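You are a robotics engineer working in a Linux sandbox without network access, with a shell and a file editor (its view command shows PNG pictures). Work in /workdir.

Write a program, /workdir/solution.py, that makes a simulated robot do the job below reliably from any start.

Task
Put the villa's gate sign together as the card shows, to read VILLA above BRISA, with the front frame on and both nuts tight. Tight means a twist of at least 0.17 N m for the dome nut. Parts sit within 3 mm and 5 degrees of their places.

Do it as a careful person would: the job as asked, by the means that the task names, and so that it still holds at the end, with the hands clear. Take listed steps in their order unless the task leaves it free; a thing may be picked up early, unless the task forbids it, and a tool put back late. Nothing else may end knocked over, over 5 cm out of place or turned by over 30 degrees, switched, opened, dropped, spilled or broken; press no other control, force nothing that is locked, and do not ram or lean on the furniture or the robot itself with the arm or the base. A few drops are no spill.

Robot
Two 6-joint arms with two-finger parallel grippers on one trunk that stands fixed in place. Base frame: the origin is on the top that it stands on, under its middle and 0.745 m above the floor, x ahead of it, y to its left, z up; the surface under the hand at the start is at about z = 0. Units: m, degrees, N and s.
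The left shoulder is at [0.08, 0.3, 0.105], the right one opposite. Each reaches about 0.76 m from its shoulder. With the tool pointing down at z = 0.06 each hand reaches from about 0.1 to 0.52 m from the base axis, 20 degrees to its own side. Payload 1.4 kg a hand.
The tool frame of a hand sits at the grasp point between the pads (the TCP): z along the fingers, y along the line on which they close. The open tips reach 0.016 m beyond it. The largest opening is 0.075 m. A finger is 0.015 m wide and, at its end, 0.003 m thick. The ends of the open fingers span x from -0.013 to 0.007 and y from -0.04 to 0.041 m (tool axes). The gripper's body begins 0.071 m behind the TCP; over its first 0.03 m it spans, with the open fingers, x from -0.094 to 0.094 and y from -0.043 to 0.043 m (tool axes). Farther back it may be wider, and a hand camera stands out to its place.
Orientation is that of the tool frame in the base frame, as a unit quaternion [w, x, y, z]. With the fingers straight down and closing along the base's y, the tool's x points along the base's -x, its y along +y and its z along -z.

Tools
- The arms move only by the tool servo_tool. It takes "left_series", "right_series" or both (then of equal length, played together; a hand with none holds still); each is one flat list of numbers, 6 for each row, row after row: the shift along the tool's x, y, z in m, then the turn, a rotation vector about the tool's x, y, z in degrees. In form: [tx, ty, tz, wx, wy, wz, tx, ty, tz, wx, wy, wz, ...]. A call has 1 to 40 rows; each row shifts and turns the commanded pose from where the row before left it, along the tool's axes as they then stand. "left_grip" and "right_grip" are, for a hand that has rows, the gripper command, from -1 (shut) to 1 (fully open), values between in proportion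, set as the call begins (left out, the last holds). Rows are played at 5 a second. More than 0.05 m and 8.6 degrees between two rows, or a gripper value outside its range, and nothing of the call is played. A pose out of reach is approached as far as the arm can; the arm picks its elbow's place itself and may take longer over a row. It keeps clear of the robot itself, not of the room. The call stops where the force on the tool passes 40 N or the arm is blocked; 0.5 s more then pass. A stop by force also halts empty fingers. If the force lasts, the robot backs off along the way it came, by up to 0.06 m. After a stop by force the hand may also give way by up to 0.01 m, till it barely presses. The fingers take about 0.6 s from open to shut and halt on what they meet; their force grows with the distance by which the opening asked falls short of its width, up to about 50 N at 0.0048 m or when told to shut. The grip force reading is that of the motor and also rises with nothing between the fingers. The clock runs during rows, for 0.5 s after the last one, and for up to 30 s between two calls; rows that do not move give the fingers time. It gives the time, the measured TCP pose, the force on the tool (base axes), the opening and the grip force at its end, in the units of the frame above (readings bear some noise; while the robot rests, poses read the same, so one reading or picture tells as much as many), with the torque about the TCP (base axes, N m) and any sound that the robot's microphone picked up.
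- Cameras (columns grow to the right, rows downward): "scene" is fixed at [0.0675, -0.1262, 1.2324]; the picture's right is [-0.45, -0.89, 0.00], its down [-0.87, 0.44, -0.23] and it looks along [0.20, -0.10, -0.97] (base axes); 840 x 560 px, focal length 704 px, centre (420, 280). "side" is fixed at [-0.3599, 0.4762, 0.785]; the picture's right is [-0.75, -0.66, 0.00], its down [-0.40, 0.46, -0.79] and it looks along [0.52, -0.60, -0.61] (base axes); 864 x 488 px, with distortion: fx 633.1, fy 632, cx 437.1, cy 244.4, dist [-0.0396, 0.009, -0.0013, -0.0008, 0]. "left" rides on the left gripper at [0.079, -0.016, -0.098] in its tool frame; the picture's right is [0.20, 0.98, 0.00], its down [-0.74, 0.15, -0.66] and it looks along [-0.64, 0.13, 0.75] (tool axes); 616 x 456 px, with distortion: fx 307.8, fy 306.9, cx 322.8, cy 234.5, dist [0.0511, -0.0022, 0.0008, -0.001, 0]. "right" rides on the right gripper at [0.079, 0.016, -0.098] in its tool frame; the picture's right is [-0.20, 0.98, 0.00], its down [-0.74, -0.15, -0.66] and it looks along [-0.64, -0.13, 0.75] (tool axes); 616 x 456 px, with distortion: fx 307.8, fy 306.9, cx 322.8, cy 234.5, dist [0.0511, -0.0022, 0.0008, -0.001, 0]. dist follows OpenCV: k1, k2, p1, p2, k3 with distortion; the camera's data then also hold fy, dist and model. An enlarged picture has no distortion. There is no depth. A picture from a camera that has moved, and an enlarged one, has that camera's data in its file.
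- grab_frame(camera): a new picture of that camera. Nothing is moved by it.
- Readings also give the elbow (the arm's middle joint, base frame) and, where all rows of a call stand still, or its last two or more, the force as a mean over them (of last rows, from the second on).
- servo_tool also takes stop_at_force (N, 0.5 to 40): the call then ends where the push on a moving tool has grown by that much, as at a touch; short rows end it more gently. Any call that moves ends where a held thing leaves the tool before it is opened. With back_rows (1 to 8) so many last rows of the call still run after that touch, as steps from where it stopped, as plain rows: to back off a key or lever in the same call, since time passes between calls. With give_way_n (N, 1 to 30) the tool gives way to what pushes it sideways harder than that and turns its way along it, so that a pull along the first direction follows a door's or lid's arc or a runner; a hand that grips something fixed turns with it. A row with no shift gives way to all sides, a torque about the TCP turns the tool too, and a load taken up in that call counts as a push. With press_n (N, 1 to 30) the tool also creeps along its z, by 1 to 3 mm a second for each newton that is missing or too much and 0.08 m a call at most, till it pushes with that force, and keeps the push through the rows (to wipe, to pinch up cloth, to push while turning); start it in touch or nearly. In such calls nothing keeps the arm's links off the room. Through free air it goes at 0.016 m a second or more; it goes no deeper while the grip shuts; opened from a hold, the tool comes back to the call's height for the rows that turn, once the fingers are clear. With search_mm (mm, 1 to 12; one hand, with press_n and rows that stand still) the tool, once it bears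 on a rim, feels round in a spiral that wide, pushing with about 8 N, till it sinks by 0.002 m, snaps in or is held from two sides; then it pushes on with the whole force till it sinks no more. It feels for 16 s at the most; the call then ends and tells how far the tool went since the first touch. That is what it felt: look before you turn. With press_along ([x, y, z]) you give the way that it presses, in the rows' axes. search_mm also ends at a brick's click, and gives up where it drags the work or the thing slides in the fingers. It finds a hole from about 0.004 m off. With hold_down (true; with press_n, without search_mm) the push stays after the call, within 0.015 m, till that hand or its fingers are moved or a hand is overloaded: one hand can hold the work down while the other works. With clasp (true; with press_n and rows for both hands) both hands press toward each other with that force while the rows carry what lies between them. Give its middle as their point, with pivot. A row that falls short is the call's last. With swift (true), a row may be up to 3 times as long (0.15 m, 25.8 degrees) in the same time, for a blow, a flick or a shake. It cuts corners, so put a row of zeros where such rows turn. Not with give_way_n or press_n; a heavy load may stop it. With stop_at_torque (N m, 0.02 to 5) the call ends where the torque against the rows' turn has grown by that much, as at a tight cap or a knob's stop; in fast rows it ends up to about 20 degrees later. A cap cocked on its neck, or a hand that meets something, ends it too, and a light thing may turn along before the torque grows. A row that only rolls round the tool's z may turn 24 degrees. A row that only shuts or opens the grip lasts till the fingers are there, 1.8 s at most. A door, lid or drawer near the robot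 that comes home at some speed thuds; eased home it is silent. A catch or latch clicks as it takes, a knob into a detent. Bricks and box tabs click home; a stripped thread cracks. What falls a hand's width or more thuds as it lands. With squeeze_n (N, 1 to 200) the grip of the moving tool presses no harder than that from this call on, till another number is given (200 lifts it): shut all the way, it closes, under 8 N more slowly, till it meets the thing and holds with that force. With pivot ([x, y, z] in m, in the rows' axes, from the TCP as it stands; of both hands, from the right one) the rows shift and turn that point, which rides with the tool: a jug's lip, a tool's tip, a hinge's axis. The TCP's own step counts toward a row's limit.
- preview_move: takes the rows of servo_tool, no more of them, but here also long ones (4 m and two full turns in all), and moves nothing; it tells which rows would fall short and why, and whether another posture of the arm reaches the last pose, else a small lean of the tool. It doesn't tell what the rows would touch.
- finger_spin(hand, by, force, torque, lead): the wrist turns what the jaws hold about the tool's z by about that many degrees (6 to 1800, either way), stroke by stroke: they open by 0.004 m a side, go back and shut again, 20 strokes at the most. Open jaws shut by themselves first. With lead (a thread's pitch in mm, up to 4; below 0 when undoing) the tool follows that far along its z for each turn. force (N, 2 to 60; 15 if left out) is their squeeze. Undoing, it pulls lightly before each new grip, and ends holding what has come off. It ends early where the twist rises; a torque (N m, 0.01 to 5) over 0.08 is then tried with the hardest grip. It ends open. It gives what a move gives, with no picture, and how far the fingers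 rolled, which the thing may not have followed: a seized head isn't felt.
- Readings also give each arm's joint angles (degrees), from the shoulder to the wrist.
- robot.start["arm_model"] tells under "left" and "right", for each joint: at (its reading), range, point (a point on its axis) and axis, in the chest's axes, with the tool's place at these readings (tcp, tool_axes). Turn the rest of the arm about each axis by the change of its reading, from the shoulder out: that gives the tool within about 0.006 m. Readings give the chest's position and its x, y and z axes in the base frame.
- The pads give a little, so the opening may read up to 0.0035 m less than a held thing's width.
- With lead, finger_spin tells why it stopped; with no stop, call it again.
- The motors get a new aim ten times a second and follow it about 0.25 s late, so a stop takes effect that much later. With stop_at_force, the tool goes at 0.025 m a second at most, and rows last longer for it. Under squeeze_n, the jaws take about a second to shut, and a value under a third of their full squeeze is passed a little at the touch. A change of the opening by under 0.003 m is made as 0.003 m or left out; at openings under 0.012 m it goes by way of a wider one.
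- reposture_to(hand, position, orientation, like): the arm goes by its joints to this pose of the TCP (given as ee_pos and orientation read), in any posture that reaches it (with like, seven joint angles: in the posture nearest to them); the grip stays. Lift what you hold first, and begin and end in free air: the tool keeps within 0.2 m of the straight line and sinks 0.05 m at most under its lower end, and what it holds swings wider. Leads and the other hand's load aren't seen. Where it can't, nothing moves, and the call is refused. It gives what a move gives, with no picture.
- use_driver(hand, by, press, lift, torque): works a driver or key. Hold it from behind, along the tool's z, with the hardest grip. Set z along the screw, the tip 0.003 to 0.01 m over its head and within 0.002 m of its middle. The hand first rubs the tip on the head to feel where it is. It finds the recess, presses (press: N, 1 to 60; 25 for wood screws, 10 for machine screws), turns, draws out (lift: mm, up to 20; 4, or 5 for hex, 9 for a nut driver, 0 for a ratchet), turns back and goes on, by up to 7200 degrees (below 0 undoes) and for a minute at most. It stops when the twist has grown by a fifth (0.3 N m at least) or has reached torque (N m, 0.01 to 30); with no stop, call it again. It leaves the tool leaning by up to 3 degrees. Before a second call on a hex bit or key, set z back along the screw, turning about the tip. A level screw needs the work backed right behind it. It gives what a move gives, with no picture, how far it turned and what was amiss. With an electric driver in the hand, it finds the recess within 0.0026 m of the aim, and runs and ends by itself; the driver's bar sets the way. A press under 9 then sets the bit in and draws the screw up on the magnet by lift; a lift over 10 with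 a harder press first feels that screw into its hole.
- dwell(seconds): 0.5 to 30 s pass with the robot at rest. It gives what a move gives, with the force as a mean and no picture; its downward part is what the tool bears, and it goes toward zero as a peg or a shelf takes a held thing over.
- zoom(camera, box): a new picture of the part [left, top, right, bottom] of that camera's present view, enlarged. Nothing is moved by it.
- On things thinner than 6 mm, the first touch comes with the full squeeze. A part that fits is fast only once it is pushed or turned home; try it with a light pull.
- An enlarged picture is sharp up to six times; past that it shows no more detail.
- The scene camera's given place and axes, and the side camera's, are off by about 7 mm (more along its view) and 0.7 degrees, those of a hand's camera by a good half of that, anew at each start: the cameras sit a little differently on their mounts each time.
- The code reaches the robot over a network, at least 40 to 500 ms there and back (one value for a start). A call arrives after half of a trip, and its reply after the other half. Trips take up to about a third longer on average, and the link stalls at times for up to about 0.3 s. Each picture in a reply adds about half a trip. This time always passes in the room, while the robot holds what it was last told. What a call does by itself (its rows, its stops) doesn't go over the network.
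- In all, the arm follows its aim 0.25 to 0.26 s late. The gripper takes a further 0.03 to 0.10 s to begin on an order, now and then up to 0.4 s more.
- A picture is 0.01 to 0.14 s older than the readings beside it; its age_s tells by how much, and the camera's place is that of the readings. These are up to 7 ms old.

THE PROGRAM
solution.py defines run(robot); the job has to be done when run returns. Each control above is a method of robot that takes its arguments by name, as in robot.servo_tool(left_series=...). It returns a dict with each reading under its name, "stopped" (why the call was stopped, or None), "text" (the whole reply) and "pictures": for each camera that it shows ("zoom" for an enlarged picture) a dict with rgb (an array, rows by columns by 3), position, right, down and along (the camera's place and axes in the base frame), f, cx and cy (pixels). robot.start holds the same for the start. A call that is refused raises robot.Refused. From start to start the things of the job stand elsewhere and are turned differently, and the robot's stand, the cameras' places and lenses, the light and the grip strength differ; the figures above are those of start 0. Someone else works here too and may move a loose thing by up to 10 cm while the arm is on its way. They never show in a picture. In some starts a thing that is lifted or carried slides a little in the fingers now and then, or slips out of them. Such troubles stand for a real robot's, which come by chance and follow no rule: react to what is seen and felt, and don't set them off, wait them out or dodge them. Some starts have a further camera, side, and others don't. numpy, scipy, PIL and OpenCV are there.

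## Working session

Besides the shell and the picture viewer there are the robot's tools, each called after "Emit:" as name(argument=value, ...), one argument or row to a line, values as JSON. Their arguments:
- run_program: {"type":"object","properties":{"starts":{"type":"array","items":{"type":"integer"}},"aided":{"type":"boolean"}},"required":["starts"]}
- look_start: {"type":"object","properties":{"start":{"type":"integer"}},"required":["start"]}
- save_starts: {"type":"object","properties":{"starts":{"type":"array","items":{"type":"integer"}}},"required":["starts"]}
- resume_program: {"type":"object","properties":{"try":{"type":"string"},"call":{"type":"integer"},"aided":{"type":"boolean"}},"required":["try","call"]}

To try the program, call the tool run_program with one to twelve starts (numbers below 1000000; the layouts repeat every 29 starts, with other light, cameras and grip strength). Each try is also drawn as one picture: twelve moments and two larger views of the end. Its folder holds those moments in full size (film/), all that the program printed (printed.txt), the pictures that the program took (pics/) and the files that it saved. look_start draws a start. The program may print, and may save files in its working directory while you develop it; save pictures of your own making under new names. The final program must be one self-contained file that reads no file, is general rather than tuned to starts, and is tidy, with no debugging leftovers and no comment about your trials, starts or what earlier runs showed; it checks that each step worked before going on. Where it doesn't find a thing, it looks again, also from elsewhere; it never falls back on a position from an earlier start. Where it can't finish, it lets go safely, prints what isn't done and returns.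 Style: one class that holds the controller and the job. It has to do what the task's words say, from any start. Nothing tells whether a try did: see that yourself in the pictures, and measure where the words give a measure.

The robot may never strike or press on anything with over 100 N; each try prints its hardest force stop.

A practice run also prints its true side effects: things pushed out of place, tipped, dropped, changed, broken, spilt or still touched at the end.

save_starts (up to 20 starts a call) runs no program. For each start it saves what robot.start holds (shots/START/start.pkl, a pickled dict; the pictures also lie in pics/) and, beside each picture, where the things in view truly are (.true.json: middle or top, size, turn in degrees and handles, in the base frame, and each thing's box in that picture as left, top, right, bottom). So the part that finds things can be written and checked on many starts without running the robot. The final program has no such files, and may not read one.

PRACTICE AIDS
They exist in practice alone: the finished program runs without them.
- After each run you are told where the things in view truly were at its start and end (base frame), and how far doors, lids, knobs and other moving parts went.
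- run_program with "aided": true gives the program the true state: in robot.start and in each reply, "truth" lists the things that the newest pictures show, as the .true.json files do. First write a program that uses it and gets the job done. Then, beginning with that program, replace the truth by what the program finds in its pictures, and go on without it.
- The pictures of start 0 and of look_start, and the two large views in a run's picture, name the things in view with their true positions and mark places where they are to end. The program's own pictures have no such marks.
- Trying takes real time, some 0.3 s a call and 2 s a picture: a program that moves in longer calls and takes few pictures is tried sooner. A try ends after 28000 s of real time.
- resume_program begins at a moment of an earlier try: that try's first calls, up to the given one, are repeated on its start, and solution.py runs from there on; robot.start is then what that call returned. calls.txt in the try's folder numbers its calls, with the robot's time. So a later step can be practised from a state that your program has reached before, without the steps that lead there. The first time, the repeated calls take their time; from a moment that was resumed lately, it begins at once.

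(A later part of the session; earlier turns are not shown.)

```bash
cd /workdir && sed -n 1,470p parts/d_class.py
```

```text
# ---------------------------------------------------------------- the controller

# Doubt about an arm before it has seen anything: joint zeros, place of its base, place of its fingertips.
ARM_DOUBT = np.r_[np.full(6, 1.5 * DEG), 14, 14, 4, 0.8 * DEG, 0.8 * DEG, DEG, 1, 1, 1]
# Every joint ends a move coming from the side of RUN_UP, so that friction and backlash always leave the same lag.
RUN_UP = np.array([1.2, -1.2, -1.6, 2.4, 1.2, 1.2]) * DEG
FRICTION = np.sign(RUN_UP) * 0.25 * DEG
LIFTING = np.array([False, True, True, True, False, False])
PARKED = np.array([142, 15, 72, 82, 90, 0]) * DEG
RAISED = np.array([0, 0, 90, 85, 90, 0]) * DEG
UNITS = np.array([1000, 1000, 1000, DEG, DEG, DEG])


class GateSign:
    """A step that goes wrong raises RuntimeError; the job then lets go, surveys the table and carries on."""

    def __init__(self, robot):
        self.robot, self.reading = robot, dict(robot.start)
        self.lens = dict(robot.start["pictures"])
        self.mount = {hand: inverse(self.read_pose(hand)) @ camera_pose(self.lens[hand]) for hand in SIDE}
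        self.errors = {hand: np.zeros(len(ARM_DOUBT)) for hand in SIDE}
        self.doubt = {hand: np.diag(ARM_DOUBT ** 2) for hand in SIDE}
        self.aim = {hand: self.joints(hand) for hand in SIDE}
        self.lag = {hand: np.zeros(6) for hand in SIDE}
        self.calibrated, self.oriented, self.parked = set(), set(), set()
        self.fixtures = robot_heights()
        self.scenery = np.full_like(self.fixtures, np.nan)
        self.sign, self.rest, self.loose, self.held = None, None, [], None
        self.sign_found, self.frame_lifted = False, False
        self.tiles, self.frame, self.nuts = {}, None, {}
        self.ground, self.avoided = [], []

    # ---- readings and the model of each arm

    def call(self, tool, **arguments):
        reply = getattr(self.robot, tool)(**arguments)
        self.reading.update(reply)
        self.count = getattr(self, "count", 0) + 1  #D
        self.odd(reply)  #D
        return reply

    def read_pose(self, hand):
        w, x, y, z = self.reading[hand + "_orientation"]
        return pose(Rotation.from_quat([x, y, z, w]).as_matrix(), np.multiply(self.reading[hand + "_ee_pos"], 1000))

    def joints(self, hand):
        q = solve(hand, self.read_pose(hand))
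        if np.isnan(q).any():
            q = np.delete(self.reading[hand + "_joint angles"], 2) * DEG
            if hand == "left":
                q = q * (-1, 1, 1, 1, -1, -1) + (0, 0, 0, 0, np.pi, 0)
        return q

    def opening(self, hand):
        return self.reading[hand + "_grip_width"] * 1000

    def true_pose(self, hand, q, errors=None):
        e = self.errors[hand] if errors is None else errors
        base = arm_base(hand) @ to_pose(e[..., 6:12]) @ inverse(arm_base(hand))
        return base @ forward(hand, q + e[..., :6]) @ pose(p=e[..., 12:])

    def joints_for(self, hand, T):
        e = self.errors[hand]
        base = arm_base(hand) @ inverse(to_pose(e[6:12])) @ inverse(arm_base(hand))
        return solve(hand, base @ T @ pose(p=-e[12:])) - e[:6]

    def tool(self, hand):
        return self.true_pose(hand, self.joints(hand))

    def learn(self, hand, seen, mapped):
        """Corrects the arm's model by how a flat-lying part is seen against where the survey has it."""
        q, steps = self.joints(hand), np.diag(ARM_DOUBT) * 1e-3
        relative = inverse(self.tool(hand)) @ seen
        miss = to_vector(inverse(mapped) @ self.true_pose(hand, q, self.errors[hand] + np.vstack([0 * ARM_DOUBT, steps])) @ relative)
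        J = (miss[1:] - miss[0]).T / np.diag(steps)
        noise = np.diag(np.array([4, 4, 0.6, 0.35 * DEG, 0.35 * DEG, DEG]) ** 2)
        for rows in ([2, 3, 4], [0, 1, 5]):
            H, P = J[rows], self.doubt[hand]
            spread = np.linalg.inv(H @ P @ H.T + noise[np.ix_(rows, rows)])
            if miss[0, rows] @ spread @ miss[0, rows] > 25:
                break
            gain = P @ H.T @ spread
            change = -gain @ miss[0, rows]
            self.errors[hand], self.doubt[hand] = self.errors[hand] + change, P - gain @ H @ P
            miss[0] += J @ change
        return self.tool(hand) @ relative

    # ---- moving

    def rows(self, hand, path):
        poses = forward(hand, np.vstack([self.aim[hand], path]))
        return to_vector(inverse(poses[:-1]) @ poses[1:]) / UNITS

    def play(self, hand, path, **options):
        """Leads the arm's command from where it is through joint postures. Tells whether a torque stop ended it."""
        rows = self.rows(hand, np.vstack([path, path[-1]]))
        self.parked.discard(hand)
        for chunk in np.array_split(rows, (len(rows) + 39) // 40):
            reply = self.call("servo_tool", **{hand + "_series": chunk.ravel().tolist()}, **options)
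            stopped = reply["stopped"] or next((key for key in reply if "out of reach" in key), None)
            if stopped:
                self.aim[hand] = self.joints(hand)
                if "stop_at_torque" in options and "torque" in stopped:
                    return True
                raise RuntimeError(f"the {hand} arm was stopped: {stopped}")
        self.aim[hand] = path[-1]
        return False

    def allowed(self, hand, stations, then=np.zeros((0, 6))):
        """Whether the robot would go through stations and on to further postures without coming too near itself."""
        path = self.densify(hand, [self.aim[hand], *stations], 12)
        path = np.vstack([path[np.unique(np.linspace(0, len(path) - 1, 39 - len(then)).round().astype(int))], then])
        if np.isnan(path).any():
            return False
        reply = self.call("preview_move", **{hand + "_series": self.rows(hand, path).ravel().tolist()})
        return not any("fall short" in key for key in reply)

    def densify(self, hand, stations, step):
        """Postures along straight joint paths after the first station, at most step mm apart, slow at both ends."""
        fine = np.vstack([np.linspace(a, b, 40) for a, b in zip(stations, stations[1:])])
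        poses = forward(hand, fine)
        moves = to_vector(inverse(poses[:-1]) @ poses[1:])
        sizes = np.maximum(np.linalg.norm(moves[:, :3], axis=1), np.linalg.norm(moves[:, 3:], axis=1) * step / (7 * DEG))
        length = np.r_[0, np.cumsum(sizes + 1e-9)]
        count = int(length[-1] / step) + 1
        paces = np.ones(count) if count < 3 else np.r_[0.35, 0.7, np.ones(count - 1), 0.7, 0.35]
        marks = np.cumsum(paces) / paces.sum() * length[-1]
        return np.stack([np.interp(marks, length, column) for column in fine.T], 1)

    def posture(self, hand, T):
        q = self.joints_for(hand, T)
        if leeway(q) < 0.5 * DEG:
            raise RuntimeError(f"a pose is out of the {hand} arm's reach")
        return q

    def arrive(self, hand, stations, step, trust, **options):
        """Goes through stations to a last one, by way of the run-up, and notes how far the joints stay behind."""
        goal = stations[-1]
        start = np.clip(goal + RUN_UP, JOINT_LOW, JOINT_HIGH)
        path = self.densify(hand, [self.aim[hand], *stations[:-1], start], step)
        self.play(hand, np.vstack([path, goal + np.outer((1, 0.6, 0.25, 0), start - goal)]), **options)
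        self.trace(f"lag {np.round((goal - self.joints(hand)) / DEG, 2)} was {np.round(self.lag[hand] / DEG, 2)}")  #D
        change = np.clip(goal - self.joints(hand) - self.lag[hand], -1.5 * DEG, 1.5 * DEG)
        self.lag[hand] = np.clip(self.lag[hand] + trust * change, -3.5 * DEG, 3.5 * DEG)

    def steer(self, hand, target):
        """A short move through free air to a true tool pose."""
        self.arrive(hand, [self.posture(hand, target) + self.lag[hand]], 12, 0.5)

    def sink(self, hand, target):
        """Goes straight down to a true tool pose, or until something holds the soft arm up. Returns the height left."""
        goal = np.where(LIFTING, self.posture(hand, target) + self.lag[hand], self.aim[hand] + FRICTION)
        self.play(hand, self.densify(hand, [np.where(LIFTING, self.aim[hand], goal), goal], 4))
        self.trace(f"sunk to {v6(inverse(target) @ self.tool(hand))}")  #D
        return self.tip_height(hand) - apply(target, [(0, 0, TIP)])[0, 2]

    def nudge(self, hand, *shifts):
        """Shifts the command by each of a few small offsets from where it is now."""
        change = [self.posture(hand, pose(p=offset) @ self.tool(hand)) - self.joints(hand) for offset in shifts]
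        self.play(hand, self.aim[hand] + np.array(change))

    def tip_height(self, hand):
        return apply(self.tool(hand), [(0, 0, TIP)])[0, 2]

    def miss(self, hand, target, lever):
        """How far the fingertips, or what they hold at a lever's length, are from a target. Height counts for less."""
        here, there = self.tool(hand) @ shift(z=TIP), target @ shift(z=TIP)
        tilt_x, tilt_y, yaw = to_vector(here @ inverse(there))[3:]
        x, y, z = here[:3, 3] - there[:3, 3]
        return max(np.hypot(x, y), abs(z) / 2.5, lever * abs(yaw), lever * np.hypot(tilt_x, tilt_y) / 2)

    def grip(self, hand, opening, rows=3, squeeze=200):
        self.call("servo_tool", **{hand + "_series": [0.0] * 6 * rows, hand + "_grip": float(opening / 37.5 - 1)}, squeeze_n=squeeze)

    def room(self, hand, q, heights, points):
        """The least spare height under the hand and the forearm in each posture."""
        _, fore, wrist, _ = links(hand, q + self.errors[hand][:6])
        arm = np.concatenate([apply(fore, FOREARM_BODY), apply(wrist, WRIST_BODY)], -2)
        return np.minimum(headroom(heights, apply(self.true_pose(hand, q), points), HAND_MARGIN), headroom(heights, arm, 10))

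    def routes(self, hand, goal, opening=None):
        """A few routes to a posture, as lists of stations: first the lowest that keep the hand and its load clear."""
        heights, now = self.heights([self.held], 12), self.joints(hand)
        points = hand_points(max(self.opening(hand), opening or 0), self.opening(hand))
        routes = []
        for rises in sorted(((a, b) for a in (0, 0.15, 0.35, 0.65, 1) for b in (0, 0.15, 0.35, 0.65, 1)), key=sum):
            stations = [q + rise * (RAISED - q) * (0, 1, 1, 1, 1, 0) for q, rise in zip((now, goal + RUN_UP), rises)] + [goal]
            path = self.densify(hand, [now] + stations, 8)
            spare = self.room(hand, path, heights, points)
            if self.held:
                load = apply(self.true_pose(hand, path) @ self.held["hold"], UNDERSIDE[self.held["kind"]])
                spare = np.minimum(spare, headroom(heights, load))
            routes.append((np.maximum(12 - spare, 0).sum(), stations))
        routes.sort(key=lambda route: route[0])
        self.trace(f"routes {hand} {np.round(goal / DEG)} worst {routes[0][0]:.0f}")  #D
        return [stations for cost, stations in routes[:6] if cost <= 1.5 * routes[0][0] + 20]

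    def travel(self, hand, goal, opening=None):
        routes = self.routes(hand, goal, opening)
        route = next((route for route in routes if self.allowed(hand, route)), routes[0])
        self.arrive(hand, route, 24 if self.held else 36, 1, **({} if opening is None else {hand + "_grip": float(opening / 37.5 - 1)}))

    def park(self, hand):
        if hand not in self.parked:
            self.travel(hand, PARKED * (SIDE[hand], 1, 1, 1, 1, 1), 75)
            self.parked.add(hand)

    def swing(self, hand, degrees):
        """Holds the hand high up, turned to its own side."""
        self.travel(hand, RAISED + (degrees * SIDE[hand] * DEG, 0, 0, 0, 0, 0), 75)

    def take_turn(self, hand):
        for other in SIDE:
            if other != hand:
                self.park(other)

    @staticmethod
    def above(T, height):
        """A tool pose lifted straight up at first, and then along the tool's axis."""
        return shift(z=min(height, 18)) @ T @ shift(z=-max(height - 18, 0))

    def rise(self, hand, lift=HOVER):
        """Lifts the hand off its work, as far as it reaches."""
        goals = self.joints_for(hand, np.array([self.above(self.tool(hand), height) for height in np.linspace(0, lift, 6)]))
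        goals = goals[np.logical_and.accumulate(leeway(goals) > 0)]
        if len(goals) > 1:
            offset = np.where(LIFTING, self.lag[hand] + 2 * FRICTION, self.aim[hand] - self.joints(hand))
            self.play(hand, np.vstack([goals[0], self.densify(hand, list(goals), 10)]) + offset)

    # ---- looking

    def eye(self, camera):
        return self.tool(camera) @ self.mount[camera] if camera in SIDE else camera_pose(self.lens[camera])

    def look(self, camera, centre=None, radius=None):
        """An undistorted picture of a camera's whole field, or enlarged round a point."""
        lens = self.lens[camera]
        size = np.array(lens["rgb"].shape[1::-1], float)
        middle, half = size / 2, size / 2
        if centre is not None:
            uv, depth = project({**lens, "pose": self.eye(camera)}, [centre])
            half = size / 2 * np.clip(radius * lens["f"] / depth[0] / (size[1] / 2), 0.15, 1)
            middle = np.clip(uv[0], half, size - half)
        picture = self.call("zoom", camera=camera, box=np.round(np.r_[middle - half, middle + half]).astype(int).tolist())
        view = make_view(picture["pictures"]["zoom"], self.eye(camera))
        if camera in SIDE and camera in self.calibrated:
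            hide(view, [apply(self.tool(camera), block) for block in hand_blocks(self.opening(camera))])
        return view

    def calibrate(self, hand):
        """Finds where the hand's camera really sits, from the outline of its open fingers."""
        view = self.look(hand, apply(self.tool(hand), [(0, 0, -5)])[0], 58)
        view["pose"] = self.mount[hand]
        model = partial(finger_edges, opening=self.opening(hand))
        T, share, count = locate(view, model, np.eye(4), 12, (5, 5, 5, 0.3, 0.3, 0.3))
        self.note(f"fingers {hand} {v6(T)} {share:.2f} {count}", view, [(model, T)])  #D
        if share > 0.8 and count > 60:
            self.mount[hand] = inverse(T) @ self.mount[hand]
            self.calibrated.add(hand)

    def model(self, kind):
        return self.sign_model if kind == "sign" else EDGES[kind]

    def identify(self, camera, look, guess):
        """Takes a close look at a likely place. Returns the part that lies there, if any."""
        near, kind = camera in SIDE, look.split()[0]
        view = self.look(camera, guess[:3, 3], RADIUS[kind] + 25)
        again = spot(view, look, guess[2, 3], np.repeat(guess[:2, 3], 2) + (-16, 16, -16, 16))
        tilt = 0.01 if kind == "nut" else 3 if near else 0.5
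        slack = (6, 6, 15 if kind != "nut" else 0.5, tilt, tilt, 0.01 if kind == "nut" else 6)
        T, share, count = max((locate(view, self.model(kind), start, 6, slack) for start in [guess] + [T for _, T in again[:1]]),
                              key=lambda result: result[2])
        letter, lead, likeness = read_letter(view, T) if kind == "tile" else (None, 1, 1)
        self.note(f"seen {look} {letter} {v6(T)} share {share:.2f} {count} letter {likeness:.2f} {lead:.2f}", view, [(self.model(kind), T)])  #D
        if share < 0.4 or count < 25 or likeness < 0.55 or lead < 0.05:
            return None
        eye, z = view["pose"][:3, 3], guess[2, 3]
        if kind != "sign" and look != "frame on rest":
            z = height_at(self.things(self.loose), apply(T, UNDERSIDE[kind] * 0.8)).max()
        T[:3, 3] = eye + (T[:3, 3] - eye) * (eye[2] - z) / (eye[2] - T[2, 3])
        T = level(T, z)
        return {"kind": kind, "letter": letter, "pose": T, "mapped": None if near or kind == "nut" or z > guess[2, 3] else T}

    def missing(self):
        """What has still to be found: kinds of parts, and letters for the tiles."""
        wanted = Counter(letter for row, word in enumerate(WORDS) for i, letter in enumerate(word) if (row, i) not in self.tiles)
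        wanted.update(sign=not self.sign_found, frame=self.frame is None, nut=2 - len(self.nuts))
        return wanted - Counter(part["letter"] or part["kind"] for part in self.loose)

    def guesses(self, view, look):
        """Places in a view that are worth a closer look for a part."""
        kind = look.split()[0]
        if look.endswith("on sign"):
            if kind == "frame":
                return [self.sign["pose"] @ shift(z=BOSS_TOP)] * self.frame_lifted
            places = spot(view, look, 9, np.repeat(self.sign["pose"][:2, 3], 2) + (-125, 125, -125, 125))
        elif kind == "frame" and self.frame_lifted != (look == "frame"):
            return []
        else:
            places = spot(view, look, REST_TOP * (look == "frame on rest"), (-80, 680, -780, 780))
        known = [self.sign["pose"]] if kind == "sign" and self.sign else []
        return known + [T for likeness, T in places[:16 if kind == "tile" else 5] if likeness > 0.34]

    def search(self, camera):
        """Adds what a camera shows to the map and to the list of parts."""
        view = self.look(camera)
        for look in LOOKS:
            kind = look.split()[0]

            def wanted():
                return any(key == kind or (kind == "tile" and len(key) == 1) for key in self.missing())

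            for guess in self.guesses(view, look) if wanted() and (self.sign or kind == "sign") else []:
                taken = [part["pose"] for part in self.loose if part["kind"] == kind]
                taken += [self.sign["pose"] @ T for T in self.tiles.values() if kind == "tile"]
                taken += [self.sign["pose"] @ shift(STUD_X * end) for end in self.nuts if kind == "nut"]
                taken += [self.sign["pose"]] if kind == "frame" and look != "frame on sign" else []
                if not wanted() or any(gap(guess, T) < (45 if camera in SIDE else 9) for T in taken):
                    continue
                part = self.identify(camera, look, guess)
                if part and kind == "sign":
                    self.sign, self.sign_found = {**part, "mapped": part["pose"]}, True
                elif part and (part["letter"] or kind) in self.missing() and all(gap(part["pose"], T) > 9 for T in taken):
                    self.loose.append(part)
                    self.ground.append(part["pose"][:2, 3])
                    self.rest = part["pose"] if look == "frame on rest" else self.rest
        frames = [part["pose"] for part in self.loose if part["kind"] == "frame"]
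        chart = scenery(view, self.sign and self.sign["pose"], frames + [self.rest] * (self.rest is not None))
        self.scenery = np.where(np.isnan(self.scenery), chart, self.scenery)

    def survey(self):
        """Finds the sign and the loose parts afresh, looking on from other places as long as something is missing."""
        for hand in SIDE:
            self.park(hand)
            if hand not in self.calibrated:
                self.calibrate(hand)
        self.loose, self.sign_found = [], False
        if self.sign:
            self.sign["pose"] = self.sign["mapped"]
        self.search("scene")
        for degrees in (75, 30):
            if self.missing() or len(self.calibrated) < 2:
                for hand in SIDE:
                    self.swing(hand, degrees)
                    if hand not in self.calibrated:
                        self.calibrate(hand)
                self.search("scene")
        for hand in SIDE:
            for degrees in (115, 75, 35, -5, -45):
                if self.missing():
                    self.take_turn(hand)
                    self.swing(hand, degrees)
                    self.search(hand)
        self.note(f"survey: missing {dict(self.missing())}", chart=True)  #D
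        if not self.sign_found:
            raise RuntimeError("the sign is not found")

    def surroundings(self):
        """A map of how high the robot, the pots and the card stand. What no camera has shown counts as high as a pot."""
        return np.maximum(self.fixtures, np.nan_to_num(self.scenery, nan=POT_TOP))

    def things(self, without):
        """A map of how high the things of the job stand, leaving out some loose parts."""
        heights = np.zeros_like(self.fixtures)
        for part in self.loose:
            if not any(part is other for other in without):
                for shape in SHAPES[part["kind"]]:
                    top = apply(part["pose"], prism(shape, 0, HEIGHT[part["kind"]]))[:, 2].max()
                    paint(heights, part["pose"], shape, max(top, HEIGHT[part["kind"]]), 0)
        if self.rest is not None:
            paint(heights, self.rest, rectangle(-61, 61, -78, 78), REST_TOP, 0)
        if self.sign:
            T = level(self.sign["pose"])
            for shape in SIGN_SHAPES:
                paint(heights, T, shape, PLATE_TOP, 0)
            for end in (1, -1):
                paint(heights, T, disc(STUD_X * end, 0, 13 if end in self.nuts else 4), STUD_TOP + 15 * (end in self.nuts), 0)
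            for tile in self.tiles.values():
                paint(heights, T @ tile, TILE_SHAPE * 0.94, PLATE_TOP + TILE_TOP, 0)
            for shape in FRAME_SHAPES if self.frame is not None else []:
                paint(heights, T, shape, NUT_SEAT, 0)
        return heights

    def heights(self, without=(), margin=2):
        kernel = cv2.getStructuringElement(cv2.MORPH_ELLIPSE, (2 * margin // CELL | 1,) * 2)
        return np.maximum(cv2.dilate(np.maximum(self.things(without), self.fixtures), kernel), self.surroundings())

    def sight(self, hand, part, radius, view=None):
        """Renews a part's pose, in the frame of this arm's model, from its own camera."""
        kind = part["kind"]
        view = view or self.look(hand, part["pose"][:3, 3], RADIUS[kind] + radius + 4)
        model = self.model(kind)
        angle = 5 if radius > 8 else 0.5
        slack = (radius, radius, 0.15, 0.01, 0.01, 0.01) if kind == "nut" else (radius, radius, radius, angle, angle, angle)
        T, share, count = locate(view, model, part["pose"], radius, slack)
        self.note(f"sight {kind} moved {v6(inverse(part['pose']) @ T)} {share:.2f} {count}", view, [(model, T)])  #D
        if share < 0.45 or count < 20 or (kind == "tile" and radius > 8 and read_letter(view, T)[0] != part["letter"]):
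            raise RuntimeError(f"the {kind} is not where it was")
        if radius > 8 and part["mapped"] is not None:
            T = self.learn(hand, T, part["mapped"])
        part["pose"] = T

    def sign_model(self, eye):
        """The edges of the sign with what has been put on it."""
        edges = [sign_edges(eye, self.frame is not None)]
        if len(self.tiles) == 10:
            for T in self.tiles.values():
                points, along, colour = tile_edges(eye)
                keep = (np.abs(points[:, 0]) < 14) & (np.abs(points[:, 1]) < 26)
                edges.append((apply(T, points)[keep][::2], (along @ T[:3, :3].T)[keep][::2], colour[keep][::2]))
        return tuple(np.vstack(column) for column in zip(*edges))

    def hover(self, hand, goal, height, tolerance, look, lever=30):
        """Comes to rest over a goal, again and again until a look shows the hand to be close enough."""
        for attempt in range(8):
            self.steer(hand, self.above(goal(), height))
            look()
            self.trace(f"hover {height}: miss {self.miss(hand, self.above(goal(), height), lever):.2f} {v6(inverse(self.above(goal(), height) @ shift(z=TIP)) @ self.tool(hand) @ shift(z=TIP))}")  #D
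            if self.miss(hand, self.above(goal(), height), lever) < tolerance * (1 + attempt / 6):
                return
        raise RuntimeError("the hand does not settle over its goal")

    # ---- planning

    def effort(self, hand, poses, grasps, heights, fingers, spare):
        """What it costs to use each grasp (columns) on a part at each pose (rows); infinite where it cannot be done."""
        tools = poses[:, None] @ np.array([grasp["tool"] for grasp in grasps])
        points = np.array([grasp[fingers] for grasp in grasps])
        cost = np.zeros(tools.shape[:2])
        for height in (HOVER, 0, 18, 32):
            rows, columns = np.nonzero(np.isfinite(cost))
            q = self.joints_for(hand, self.above(tools[rows, columns], height))
            free = leeway(q) / DEG
            fine = free > spare
            fine[fine] = self.room(hand, q[fine], heights, points[columns[fine]]) > -0.5
            strain = 12 / np.maximum(free, 1) + np.maximum(q[:, 2] / DEG - 136, 0)
            cost[rows, columns] = np.where(fine, np.maximum(cost[rows, columns], strain), np.inf)
        for other, T, penalty in self.avoided:
            if other == hand:
                cost[(np.abs(tools - T)[..., :3, :3].max((-1, -2)) < 0.1) & (gap(tools, T) < 10)] += penalty
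        return cost

    def penalty(self, hand, T):
        """What it costs that the robot may refuse to come so near itself as a tool pose needs."""
        route = self.routes(hand, self.posture(hand, self.above(T, HOVER)))[0]
        for margin, cost in ((7, 0), (2, 10)):
            postures = self.joints_for(hand, np.array([pose(p=offset) @ self.above(T, height) for height in (15, 0)
                                                       for offset in box((-margin, margin), (-margin, margin))]))
            if self.allowed(hand, route, np.vstack([route[-1] + RUN_UP, postures[:4] + RUN_UP, postures])):
                return cost
        return np.inf

    def plan(self, part, goals, heights, extra):
        """The best next move of a part: (cost, hand, grasp, pose, whether that pose is a goal or only on the way)."""
        grasps, moves, picks, ends = GRASPS[part["kind"]], [], {}, {}
        own = np.array([grasp["cost"] for grasp in grasps])
        for hand in SIDE:
            picks[hand] = own + self.effort(hand, part["pose"][None], grasps, heights, "points", 4)[0]
            end = self.effort(hand, goals, grasps, heights, "closed", 4) + [0 if grasp["mounts"] else np.inf for grasp in grasps]
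            ends[hand] = own + end.min(0) + extra[hand]
            i = (picks[hand] + ends[hand]).argmin()
            moves.append((picks[hand][i] + ends[hand][i], hand, grasps[i], goals[end[:, i].argmin()], True))
        return min(moves, key=lambda move: move[0]), picks, ends

    def detour(self, part, goals, heights, picks, ends):
        """The best move of a part to a pose on the table from which its goal is easier to reach."""
        grasps, stages, moves = GRASPS[part["kind"]], self.stages(part, heights), [(np.inf,)]
```

```bash
cd /workdir && sed -n 471,930p parts/d_class.py
```

```text
        def best_few(costs, count):
            return [i for i in np.argsort(costs)[:count] if np.isfinite(costs[i]) and len(stages)]

        onward = 40 + np.maximum(*(gap(stages, arm_base(hand)) for hand in SIDE)) / 30
        for hand in SIDE:
            chosen = best_few(ends[hand], 4)
            if chosen:
                cost = ends[hand][chosen] + 2 * self.effort(hand, stages, [grasps[i] for i in chosen], heights, "points", 12)
                onward = np.minimum(onward, cost.min(1))
        onward += 6 + (gap(stages, part["pose"]) + gap(stages, goals[0])) / 250
        for hand in SIDE:
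            for i in best_few(picks[hand], 4):
                cost = picks[hand][i] + self.effort(hand, stages, [grasps[i]], heights, "points", 8)[:, 0] + onward
                moves.append((cost.min(), hand, grasps[i], stages[cost.argmin()], False))
        return min(moves, key=lambda move: move[0])

    def stages(self, part, heights):
        """Poses on the bare table, among the robot and the parts, where a part can be set down for a new grasp."""
        clear = cv2.distanceTransform((heights == 0).astype(np.uint8), cv2.DIST_L2, 5) * CELL
        hull = cv2.convexHull(np.float32([T[:2, 3] for T in (self.sign["pose"], *map(arm_base, SIDE))] + self.ground))
        spots = plane_grid(90, 540, -620, 620, 30).reshape(-1, 3)
        spots = spots[(height_at(clear, spots) > RADIUS[part["kind"]] + 22) & (np.hypot(*spots.T[:2]) > 200)]
        spots = [p for p in spots if cv2.pointPolygonTest(hull, p[:2].tolist(), False) > 0
                 and all(gap(pose(p=p), arm_base(hand)) > 190 for hand in SIDE)]
        return np.array([flat(x, y, yaw * DEG) for x, y, _ in spots for yaw in range(0, 360, 30)]).reshape(-1, 4, 4)

    # ---- handling

    def get_bearings(self, hand):
        """Looks at a few parts from well above, so that the arm's model is good before the hand goes low."""
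        self.oriented.add(hand)
        heights, seen = self.heights(margin=40), []
        for part in sorted([self.sign] + self.loose, key=lambda part: abs(gap(part["pose"], arm_base(hand)) - 300)):
            if len(seen) == 3 or part["mapped"] is None or any(gap(part["pose"], T) < 130 for T in seen):
                continue
            tools = flat(*part["pose"][:2, 3], np.arange(0, 360, 20) * DEG, 85) @ DOWN
            q = self.joints_for(hand, tools)
            fine = (leeway(q) > 5 * DEG) & (self.room(hand, np.nan_to_num(q), heights, hand_points(75, 75)) > 25)
            if fine.any():
                self.travel(hand, q[fine][np.abs(q[fine, 5] - (len(seen) - 1) * 50 * DEG).argmin()], 75)
                self.sight(hand, part, 45)
                seen.append(part["pose"])
        for part in [self.sign] + self.loose:
            if part["mapped"] is not None:
                part["pose"] = part["mapped"]

    def pick(self, hand, part, grasp):
        def goal():
            return part["pose"] @ grasp["tool"]

        self.travel(hand, self.posture(hand, self.above(goal(), HOVER)), grasp["opening"])
        self.sight(hand, part, 25)
        part["mapped"] = None
        self.hover(hand, goal, 15, 1.2, lambda: self.sight(hand, part, 5))
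        if self.sink(hand, goal()) > 2.5:
            raise RuntimeError(f"the fingers do not get down to the {part['kind']}")
        self.sight(hand, part, 5)
        self.grip(hand, 0, 4)
        part.update(hand=hand, width=self.opening(hand), grasp=grasp, hold=inverse(grasp["tool"]))
        _v = self.look(hand, part["pose"][:3, 3], RADIUS[part["kind"]] + 8); _r = locate(_v, EDGES[part["kind"]], part["pose"], 3, (3,) * 6)  #D
        self.note(f"grip moved it {v6(inverse(part['pose']) @ _r[0])} {_r[1]:.2f}; planned {v6(inverse(self.tool(hand) @ part['hold']) @ _r[0])}", _v, [(EDGES[part["kind"]], _r[0])])  #D
        self.note(f"gripped {self.opening(hand):.1f} force {self.reading[hand + '_finger_force']}")  #D
        if not grasp["width"] - 4.5 < part["width"] < grasp["width"] + 1.5:
            self.grip(hand, grasp["opening"])
            raise RuntimeError(f"the fingers did not close on the {part['kind']}")
        self.held = part
        self.frame_lifted |= part["kind"] == "frame"
        self.rise(hand)
        self.check_hold(hand, self.look(hand, (self.tool(hand) @ part["hold"])[:3, 3], RADIUS[part["kind"]] + 8), 5)

    def check_hold(self, hand, view, radius):
        """Measures how the held part sits in the fingers, then masks it in the view."""
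        part, tool = self.held, self.tool(hand)
        kind = part["kind"]
        if self.opening(hand) < part["width"] - 3:
            self.held = None
            raise RuntimeError(f"the {kind} has slipped out of the fingers")
        slack = (2, 2, 0.1, 0.01, 0.01, 0.01) if kind == "nut" else (radius / 2,) * 6
        same = fit([view], EDGES[kind], tool @ part["hold"], slack, (0.6, 0.6))
        T, share, count = locate(view, EDGES[kind], tool @ part["hold"], radius, slack)
        if count < 1.05 * same[2]:
            T, share, count = same
        if share < 0.6 and kind != "nut":
            T, share, count = max([(T, share, count)] + [
                locate(view, EDGES[kind], tool @ shift(z=12) @ turn(1, angle * DEG) @ shift(z=-12) @ part["hold"], 10, (5,) * 6)
                for angle in (0, 8, -8, 16, -16, 28, -28)], key=lambda result: result[2])
        self.note(f"hold {kind} changed {v6(inverse(tool @ part['hold']) @ T)} {share:.2f} {count}", view, [(EDGES[kind], T)])  #D
        if share < 0.4:
            raise RuntimeError(f"the {kind} is not seen in the fingers")
        part["hold"] = inverse(tool) @ T
        slid = to_vector(part["grasp"]["tool"] @ part["hold"])
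        if np.linalg.norm(slid[3:]) > 12 * DEG or abs(slid[2]) > 3.5 + 4 * (kind == "frame") or np.hypot(*slid[:2]) > 12:
            raise RuntimeError(f"the {kind} has slid in the fingers")
        hide(view, [apply(T, prism(shape + np.sign(shape - shape.mean(0)), 0, HEIGHT[kind])) for shape in SHAPES[kind]])

    def release(self, hand, extra):
        part, self.held = self.held, None
        part["pose"] = self.tool(hand) @ part["hold"]
        self.grip(hand, min(part["width"] + extra, 75))
        self.rise(hand)

    def set_down(self, hand, T):
        """Puts the held part on the bare table."""
        part = self.held
        goal = T @ inverse(part["hold"])
        self.travel(hand, self.posture(hand, self.above(goal, HOVER)))
        self.steer(hand, self.above(goal, 28))
        if self.sink(hand, shift(z=-2) @ goal) > 6.5:
            paint(self.scenery, T, disc(0, 0, RADIUS[part["kind"]]), STUD_TOP, 0)
            raise RuntimeError("something lies where the table was bare")
        self.release(hand, 12)
        part["pose"] = level(part["pose"])
        self.sight(hand, part, 12)
        part["pose"] = level(part["pose"])

    def put_aside(self, hand):
        """Puts the held part on the nearest free place that its present hold allows."""
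        part = self.held
        self.rise(hand, max(HOVER + 15 - self.tip_height(hand), 0))
        heights = self.heights([part])
        stages = self.stages(part, heights)
        grasp = {"tool": inverse(part["hold"]), "points": hand_points(part["width"] + 12, part["width"])}
        if len(stages):
            cost = self.effort(hand, stages, [grasp], heights + 3 * np.sign(heights) - 3, "points", 6)[:, 0]
            cost += np.abs(gap(stages, self.sign["pose"]) - 270) / 15 + gap(stages, self.tool(hand)) / 100
            if np.isfinite(cost).any():
                self.set_down(hand, stages[cost.argmin()])

    def watch(self, hand, radius):
        """One picture that renews both the hold on the carried part and the pose of the sign."""
        view = self.look(hand)
        self.check_hold(hand, view, 3)
        self.sight(hand, self.sign, radius, view)

    def carry(self, hand, place, height=HOVER):
        """Brings the held part over a place on the sign."""
        self.sign["pose"] = self.sign["mapped"]
        self.travel(hand, self.posture(hand, self.above(self.tool_for(place), height)))
        self.watch(hand, 25)

    def on_sign(self, hand):
        """Where the held part is in the sign's frame."""
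        return inverse(self.sign["pose"]) @ self.tool(hand) @ self.held["hold"]

    def tool_for(self, place):
        return self.sign["pose"] @ place @ inverse(self.held["hold"])

    # ---- the three steps of the job

    @staticmethod
    def slot_pose(slot, x=None):
        row, i = slot
        return shift((i - 2) * PITCH if x is None else x, ROW_Y * (1 - 2 * row), PLATE_TOP)

    def open_slots(self):
        """Rows are filled from an end, so that all their play is left for the last tile."""
        slots = []
        for row in (0, 1):
            empty = [i for i in range(5) if (row, i) not in self.tiles]
            slots += [(row, i) for i in sorted({empty[0], empty[-1]})] if empty else []
        return slots

    def slot_cost(self, slot):
        """Starting a row from its second end is a last resort, as its last tile then goes between two others."""
        row, i = slot
        laid = [k for r, k in self.tiles if r == row]
        return 12 * (bool(laid) and i - 1 not in laid and i + 1 not in laid)

    def lay_tile(self, hand, slot, place):
        """Lowers the held tile into its row a little clear of its neighbour and then slides it up against that."""
        row, i = slot
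        part = self.held
        low = max([T[0, 3] + 30 for (r, k), T in self.tiles.items() if r == row and k < i], default=15 - TRAY_END)
        high = min([T[0, 3] - 30 for (r, k), T in self.tiles.items() if r == row and k > i], default=TRAY_END - 15)
        left, right = (k in (-1, 5) or (row, k) in self.tiles for k in (i - 1, i + 1))
        entry = (low + high) / 2 + {0: -0.5, 4: 0.5}.get(i, 0) if left and right else low + 3 if left else high - 3
        place = self.slot_pose(slot, entry)
        self.note(f"slot {slot} low {low:.2f} high {high:.2f}")  #D
        self.carry(hand, place)
        self.hover(hand, lambda: self.tool_for(place), 24, 3, lambda: self.watch(hand, 4))
        for _ in range(3):
            self.hover(hand, lambda: self.tool_for(place), 12, 0.6 if left and right else 0.8, lambda: self.watch(hand, 4))
            tips = apply(inverse(part["hold"]), box((-5.6, 5.6), (0,), (TIP + 0.6,)))[:, 2].min()
            lift = max(WALL_TOP - PLATE_TOP - tips, 0)
            left_over = self.sink(hand, self.tool_for(shift(z=lift) @ place))
            if left_over < 1.8:
                break
        else:
            raise RuntimeError("the tile does not go down into its row")
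        if left != right:
            self.nudge(hand, *np.outer((3, 6, 9, 9, 6), self.sign["pose"][:3, 0] * (1 if right else -1)))
        self.watch(hand, 4)  #D
        self.note(f"before release {v6(inverse(place) @ self.on_sign(hand))} lift {lift:.1f}")  #D
        self.release(hand, 6)
        self.check_tile(hand, part, slot)

    def check_tile(self, hand, part, slot):
        view = self.look(hand)
        self.sight(hand, self.sign, 6, view)
        for other, guess in [(slot, self.slot_pose(slot))] + [item for item in self.tiles.items() if item[0][0] == slot[0]]:
            T, share, count = locate(view, laid_tile_edges, self.sign["pose"] @ guess, 4, (3, 3, 1.5, 2, 0.7, 3))
            T = inverse(self.sign["pose"]) @ T
            off = to_vector(inverse(self.slot_pose(other)) @ T)
            self.note(f"tile {other} off {off / (1, 1, 1, DEG, DEG, DEG)} {share:.2f} {count}", view if other == slot else None, [(laid_tile_edges, self.sign["pose"] @ T)])  #D
            seen = share > 0.5 and count > 40
            if seen and (np.abs(off) < (3.2, 1.5, 1.6, 2.8 * DEG, 4 * DEG, 3 * DEG)).all():
                self.tiles[other] = level(T, PLATE_TOP)
            elif seen or other == slot:
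                self.tiles.pop(other, None)
                raise RuntimeError("a tile does not lie flat in its place")
        self.loose = [other for other in self.loose if other is not part]

    def fit_frame(self, hand, _, place):
        """Lowers the held frame until both its eyes are well down the studs, lets it go and checks that it lies flat."""
        part = self.held
        self.carry(hand, place)
        self.hover(hand, lambda: self.tool_for(place), 30, 3, lambda: self.watch(hand, 4), STUD_X)
        for _ in range(4):
            self.hover(hand, lambda: self.tool_for(place), 17, 0.7, lambda: self.watch(hand, 4), STUD_X)
            self.sink(hand, self.tool_for(place))
            self.watch(hand, 4)
            self.note(f"frame at {v6(inverse(place) @ self.on_sign(hand))}")  #D
            if apply(self.on_sign(hand), box((-STUD_X, STUD_X), (0,)))[:, 2].max() < BOSS_TOP + 6:
                break
            self.rise(hand, 12)
        else:
            raise RuntimeError("the frame does not go over the studs")
        self.release(hand, 10)
        view = self.look(hand)
        self.frame = place
        self.sight(hand, self.sign, 6, view)
        T, share, count = locate(view, frame_edges, self.sign["pose"] @ place, 4, (2, 2, 4, 3, 3, 2))
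        off = to_vector(inverse(self.sign["pose"] @ place) @ T)
        self.note(f"frame off {off / (1, 1, 1, DEG, DEG, DEG)} {share:.2f} {count}", view, [(frame_edges, T)])  #D
        if share < 0.3 or (np.abs(off) > (2, 2, 2, 2 * DEG, 1.5 * DEG, 1.5 * DEG)).any():
            self.frame = None
            raise RuntimeError("the frame does not lie flat on the sign")
        self.loose = [other for other in self.loose if other is not part]

    def wrench(self, end, yaw, z):
        """Tool poses with the fingertips round a stud at a height."""
        return self.sign["pose"] @ flat(STUD_X * end, 0, yaw, z) @ DOWN @ shift(z=-TIP)

    def stroke(self, hand, end):
        """The widest clockwise arc about a stud that a hand can follow, as a list of turns."""
        yaws = np.arange(0, -720, -7) * DEG
        q = self.joints_for(hand, self.wrench(end, yaws, NUT_SEAT + 8))
        fine = leeway(q) > 12 * DEG
        fine[fine] = self.room(hand, q[fine], self.surroundings(), hand_points(44, 25)) > 6
        return max(np.split(yaws, np.flatnonzero(~fine)), key=len)[1:]

    def twist(self, hand, end, angles, **options):
        """Turns the hand about a stud through angles, following the thread. Tells whether a torque stop ended it."""
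        axis = self.sign["pose"] @ shift(STUD_X * end)
        path = self.joints_for(hand, axis @ flat(0, 0, angles, angles / (2 * np.pi)) @ inverse(axis) @ self.tool(hand))
        path = path[np.logical_and.accumulate(leeway(path) > DEG)]
        return len(path) > 0 and self.play(hand, path + self.aim[hand] - self.joints(hand), **options)

    def start_nut(self, hand, end, _):
        """Sets the held nut on its stud and gives it a first turn."""
        part, yaws = self.held, self.stroke(hand, end)
        place = flat(STUD_X * end, 0, yaws[0] - yaw_of(inverse(part["hold"]) @ DOWN), STUD_TOP)
        self.carry(hand, place)
        self.hover(hand, lambda: self.tool_for(place), 16, 3, lambda: self.watch(hand, 4), 12)
        for _ in range(4):
            self.hover(hand, lambda: self.tool_for(place), 4, 0.5, lambda: self.watch(hand, 4), 12)
            if self.sink(hand, self.tool_for(shift(z=-5.5) @ place)) < 4.3:
                break
            self.rise(hand, 6)
        else:
            raise RuntimeError("the nut does not go onto its stud")
        self.held, self.nuts[end] = None, False
        self.loose = [other for other in self.loose if other is not part]
        self.twist(hand, end, yaws[1:] - yaws[0], stop_at_torque=0.15)
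        self.grip(hand, 44)
        self.wind(hand, end)

    def nut_height(self, hand, end, guess):
        """Measures how high the nut sits on its stud."""
        view = self.look(hand, apply(self.sign["pose"], [(STUD_X * end, 0, guess + 9)])[0], 26)
        T, share, count = locate(view, nut_edges, self.sign["pose"] @ shift(STUD_X * end, 0, guess), 4, (0.4, 0.4, 3, 0.01, 0.01, 0.01))
        x, y, z = (inverse(self.sign["pose"]) @ T)[:3, 3]
        self.note(f"nut at {x:.2f} {y:.2f} {z:.2f} {share:.2f} {count} sign {v6(self.sign['pose'])[[0, 1, 5]]}", view, [(nut_edges, T)])  #D
        if share < 0.4 or np.hypot(x - STUD_X * end, y) > 3:
            del self.nuts[end]
            raise RuntimeError("the nut is not on its stud")
        return z

    def wind(self, hand, end):
        """Winds a nut down its stud stroke by stroke, with open fingers on each way back, and pulls it tight."""
        yaws, heights, idle, stopped = self.stroke(hand, end), [STUD_TOP - 2.5], [0.05], False
        for _ in range(8 + round(2200 * DEG / np.ptp(yaws))):
            def goal():
                return self.wrench(end, yaws[0], heights[-1] + 4)

            def look():
                self.sight(hand, self.sign, 5)

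            back = self.joints_for(hand, self.wrench(end, yaws[::-2], heights[-1] + 12))
            back = back[back[:, 5] < self.joints(hand)[5]]
            self.arrive(hand, list(back + self.lag[hand]) + [self.posture(hand, goal()) + self.lag[hand]], 12, 1)
            look()
            heights.append(self.nut_height(hand, end, heights[-1] - 0.5))
            if self.miss(hand, goal(), 12) > 1.2:
                self.hover(hand, goal, 0, 1.2, look, 12)
            seated = heights[-1] < NUT_SEAT + 2.5 and (stopped or heights[-1] > heights[-2] - 0.12)
            self.grip(hand, 0, 6, 200 if seated else 15)
            if seated:
                self.nuts[end] = self.tighten(hand, end, np.clip(np.median(idle), 0, 0.25))
            else:
                stopped = self.twist(hand, end, yaws[1:] - yaws[0], stop_at_torque=0.15)
                idle += [] if stopped else [self.torque(hand)]
                self.trace(f"stroke stopped {stopped} J6 {self.joints(hand)[5] / DEG:.0f} t6 {self.torque(hand):.2f} M {self.reading[hand + '_wrist_torque']} F {self.reading[hand + '_force']} w {self.opening(hand):.1f}")  #D
            self.grip(hand, 44)
            if self.nuts[end]:
                return self.rise(hand)
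        raise RuntimeError("the nut does not get tight")

    def torque(self, hand):
        """The twist about the wrist's last axis, where the friction of the other joints does not enter."""
        wrist = self.read_pose(hand) @ inverse(FLANGE)
        lever = (self.read_pose(hand) - wrist)[:3, 3] / 1000
        return -(self.reading[hand + "_wrist_torque"] + np.cross(lever, self.reading[hand + "_force"])) @ wrist[:3, 0]

    def tighten(self, hand, end, friction):
        """Turns in small steps until the twist is well over what is asked, or the sign itself begins to turn."""
        before, twists = yaw_of(self.sign["pose"]), [0]
        for _ in range(30):
            self.twist(hand, end, np.array([-2, -2]) * DEG)
            twists.append(self.torque(hand) - friction)
            self.trace(f"tighten J6 {self.joints(hand)[5] / DEG:.1f} t6 {self.torque(hand):.2f} - {friction:.2f} M {self.reading[hand + '_wrist_torque']} F {self.reading[hand + '_force']} sign {v6(self.sign['pose'])[[0, 1, 5]]}")  #D
            if np.mean(twists[-2:]) > TIGHT:
                return True
            if twists[-1] > 0.2:
                self.sight(hand, self.sign, 5)
                if np.sin(before - yaw_of(self.sign["pose"])) > 2 * DEG:
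                    return True
        return False

    def resume_nut(self, end):
        """Comes back to a nut that is on its stud but not yet tight."""
        hand = max(SIDE, key=lambda hand: len(self.stroke(hand, end)))
        self.take_turn(hand)
        self.travel(hand, self.posture(hand, self.wrench(end, self.stroke(hand, end)[0], STUD_TOP + HOVER)), 44)
        self.sight(hand, self.sign, 25)
        self.wind(hand, end)

    # ---- the order of work

    def jobs(self):
        """What may be mounted next: (part, its places on the sign, the step, the step's argument, extra cost by hand)."""
        if len(self.tiles) < 10:
            return [(part, [self.slot_pose(slot)], self.lay_tile, slot, dict.fromkeys(SIDE, self.slot_cost(slot)))
                    for slot in self.open_slots() for part in self.loose if part["letter"] == WORDS[slot[0]][slot[1]]]
        if self.frame is None:
            return [(part, flat(0, 0, np.array([0, np.pi]), BOSS_TOP), self.fit_frame, None, dict.fromkeys(SIDE, 0))
                    for part in self.loose if part["kind"] == "frame"]
        strokes = {(hand, end): len(self.stroke(hand, end)) for hand in SIDE for end in (1, -1)}
        return [(part, flat(STUD_X * end, 0, np.arange(0, 360, 15) * DEG, STUD_TOP), self.start_nut, end,
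                 {hand: 300 / strokes[hand, end] - 10 if strokes[hand, end] > 9 else np.inf for hand in SIDE})
                for part in self.loose if part["kind"] == "nut" for end in (1, -1) if end not in self.nuts]

    def stray(self, part):
        """Whether a loose part lies on the sign, where it is in the way."""
        x, y, _ = (inverse(self.sign["pose"]) @ part["pose"])[:3, 3]
        return abs(x) < 100 + 15 * (part["kind"] != "frame") and abs(y) < 72 and part["pose"][2, 3] > 2

    def next_move(self):
        """The cheapest move that the present step of the job allows, with the way to finish it."""
        sign = self.sign["pose"] = self.sign["mapped"]
        moves, detours = [], []
        strays = [(part, [np.eye(4)], None, None, dict.fromkeys(SIDE, np.inf)) for part in self.loose
                  if self.stray(part) and part["kind"] != "frame"]
        for part, places, finish, where, extra in strays or self.jobs():
            goals, heights = sign @ np.array(places), self.heights([part])
            move, picks, ends = self.plan(part, goals, heights, extra)
            moves.append((move, part, finish, where))
            detours.append((min(cost.min() for cost in picks.values()), (part, goals, heights, picks, ends), finish, where))
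        for least, problem, finish, where in sorted(detours, key=lambda item: item[0]):
            if least + 11 < min(move[0] for move, *_ in moves):
                moves.append((self.detour(*problem), problem[0], finish, where))
        best = min(moves, key=lambda item: item[0][0], default=[[np.inf]])
        if not np.isfinite(best[0][0]):
            raise RuntimeError("not found: " + ", ".join(self.missing()) if self.missing() else "no part is within reach")
        return best

    def advance(self):
        self.sign["pose"] = self.sign["mapped"]
        for end, tight in self.nuts.items():
            if not tight:
                return self.resume_nut(end)
        (cost, hand, grasp, target, final), part, finish, where = self.next_move()
        self.note(f"== {part['kind']} {part['letter']} at {np.round(v6(part['pose'])[[0, 1, 2, 5]])} {hand} cost {cost:.1f} grasp {grasp['width']} {grasp['cost']:.1f} to {where if final and finish != self.fit_frame else np.round(v6(target)[[0, 1, 5]])}", loud=True)  #D
        self.take_turn(hand)
        if hand not in self.oriented:
            return self.get_bearings(hand)
        tool = part["pose"] @ grasp["tool"]
        if not any(other == hand and np.allclose(tool, T) for other, T, _ in self.avoided):
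            self.avoided.append((hand, tool, self.penalty(hand, tool)))
            if self.avoided[-1][2]:
                self.trace(f"penalty {self.avoided[-1][2]}")  #D
                return
        self.avoided.append((hand, tool, 25))
        self.pick(hand, part, grasp)
        self.avoided[-1] = hand, target @ grasp["tool"], 8
        if final:
            finish(hand, where, inverse(self.sign["mapped"]) @ target)
        else:
            self.set_down(hand, target)
        self.avoided.pop()

    def let_go(self):
        """Sets down whatever is held and lifts both hands clear."""
        troubles = RuntimeError, self.robot.Refused
        for _ in range(3):
            with suppress(*troubles):
                if self.held:
                    self.put_aside(self.held["hand"])
        if self.held:
            hand = self.held["hand"]
            with suppress(*troubles):
                load = apply(self.tool(hand) @ self.held["hold"], UNDERSIDE[self.held["kind"]])
                self.sink(hand, shift(z=-max(headroom(self.heights([self.held]), load), 0)) @ self.tool(hand))
            with suppress(*troubles):
                self.release(hand, 12)
        for hand in SIDE:
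            with suppress(*troubles):
                if self.tip_height(hand) < HOVER:
                    if self.reading[hand + "_finger_force"] > 5:
                        self.grip(hand, min(self.opening(hand) + 12, 75))
                    self.rise(hand)

    def undone(self):
        tiles, tight = len(self.tiles), sum(self.nuts.values())
        return ([f"{10 - tiles} tiles"] * (tiles < 10) + ["the frame"] * (self.frame is None)
                + [f"{2 - tight} nuts"] * (tight < 2))

    def run(self):
        setbacks, best = 0, 0
        while self.undone() and setbacks < 7:
            try:
                self.survey()
                while self.undone():
                    self.advance()
            except (RuntimeError, self.robot.Refused) as trouble:
                print("Setback:", trouble)
                self.note(f"SETBACK {trouble}")  #D
                mounted = len(self.tiles) + (self.frame is not None) + len(self.nuts)
                setbacks, best = 1 if mounted > best else setbacks + 1, max(best, mounted)
                self.let_go()
        for hand in SIDE:
            with suppress(RuntimeError, self.robot.Refused):
                self.park(hand)
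        print("Not done: " + ", ".join(self.undone()) if self.undone() else "The sign is together and both nuts are tight.")


def run(robot):
    GateSign(robot).run()
```

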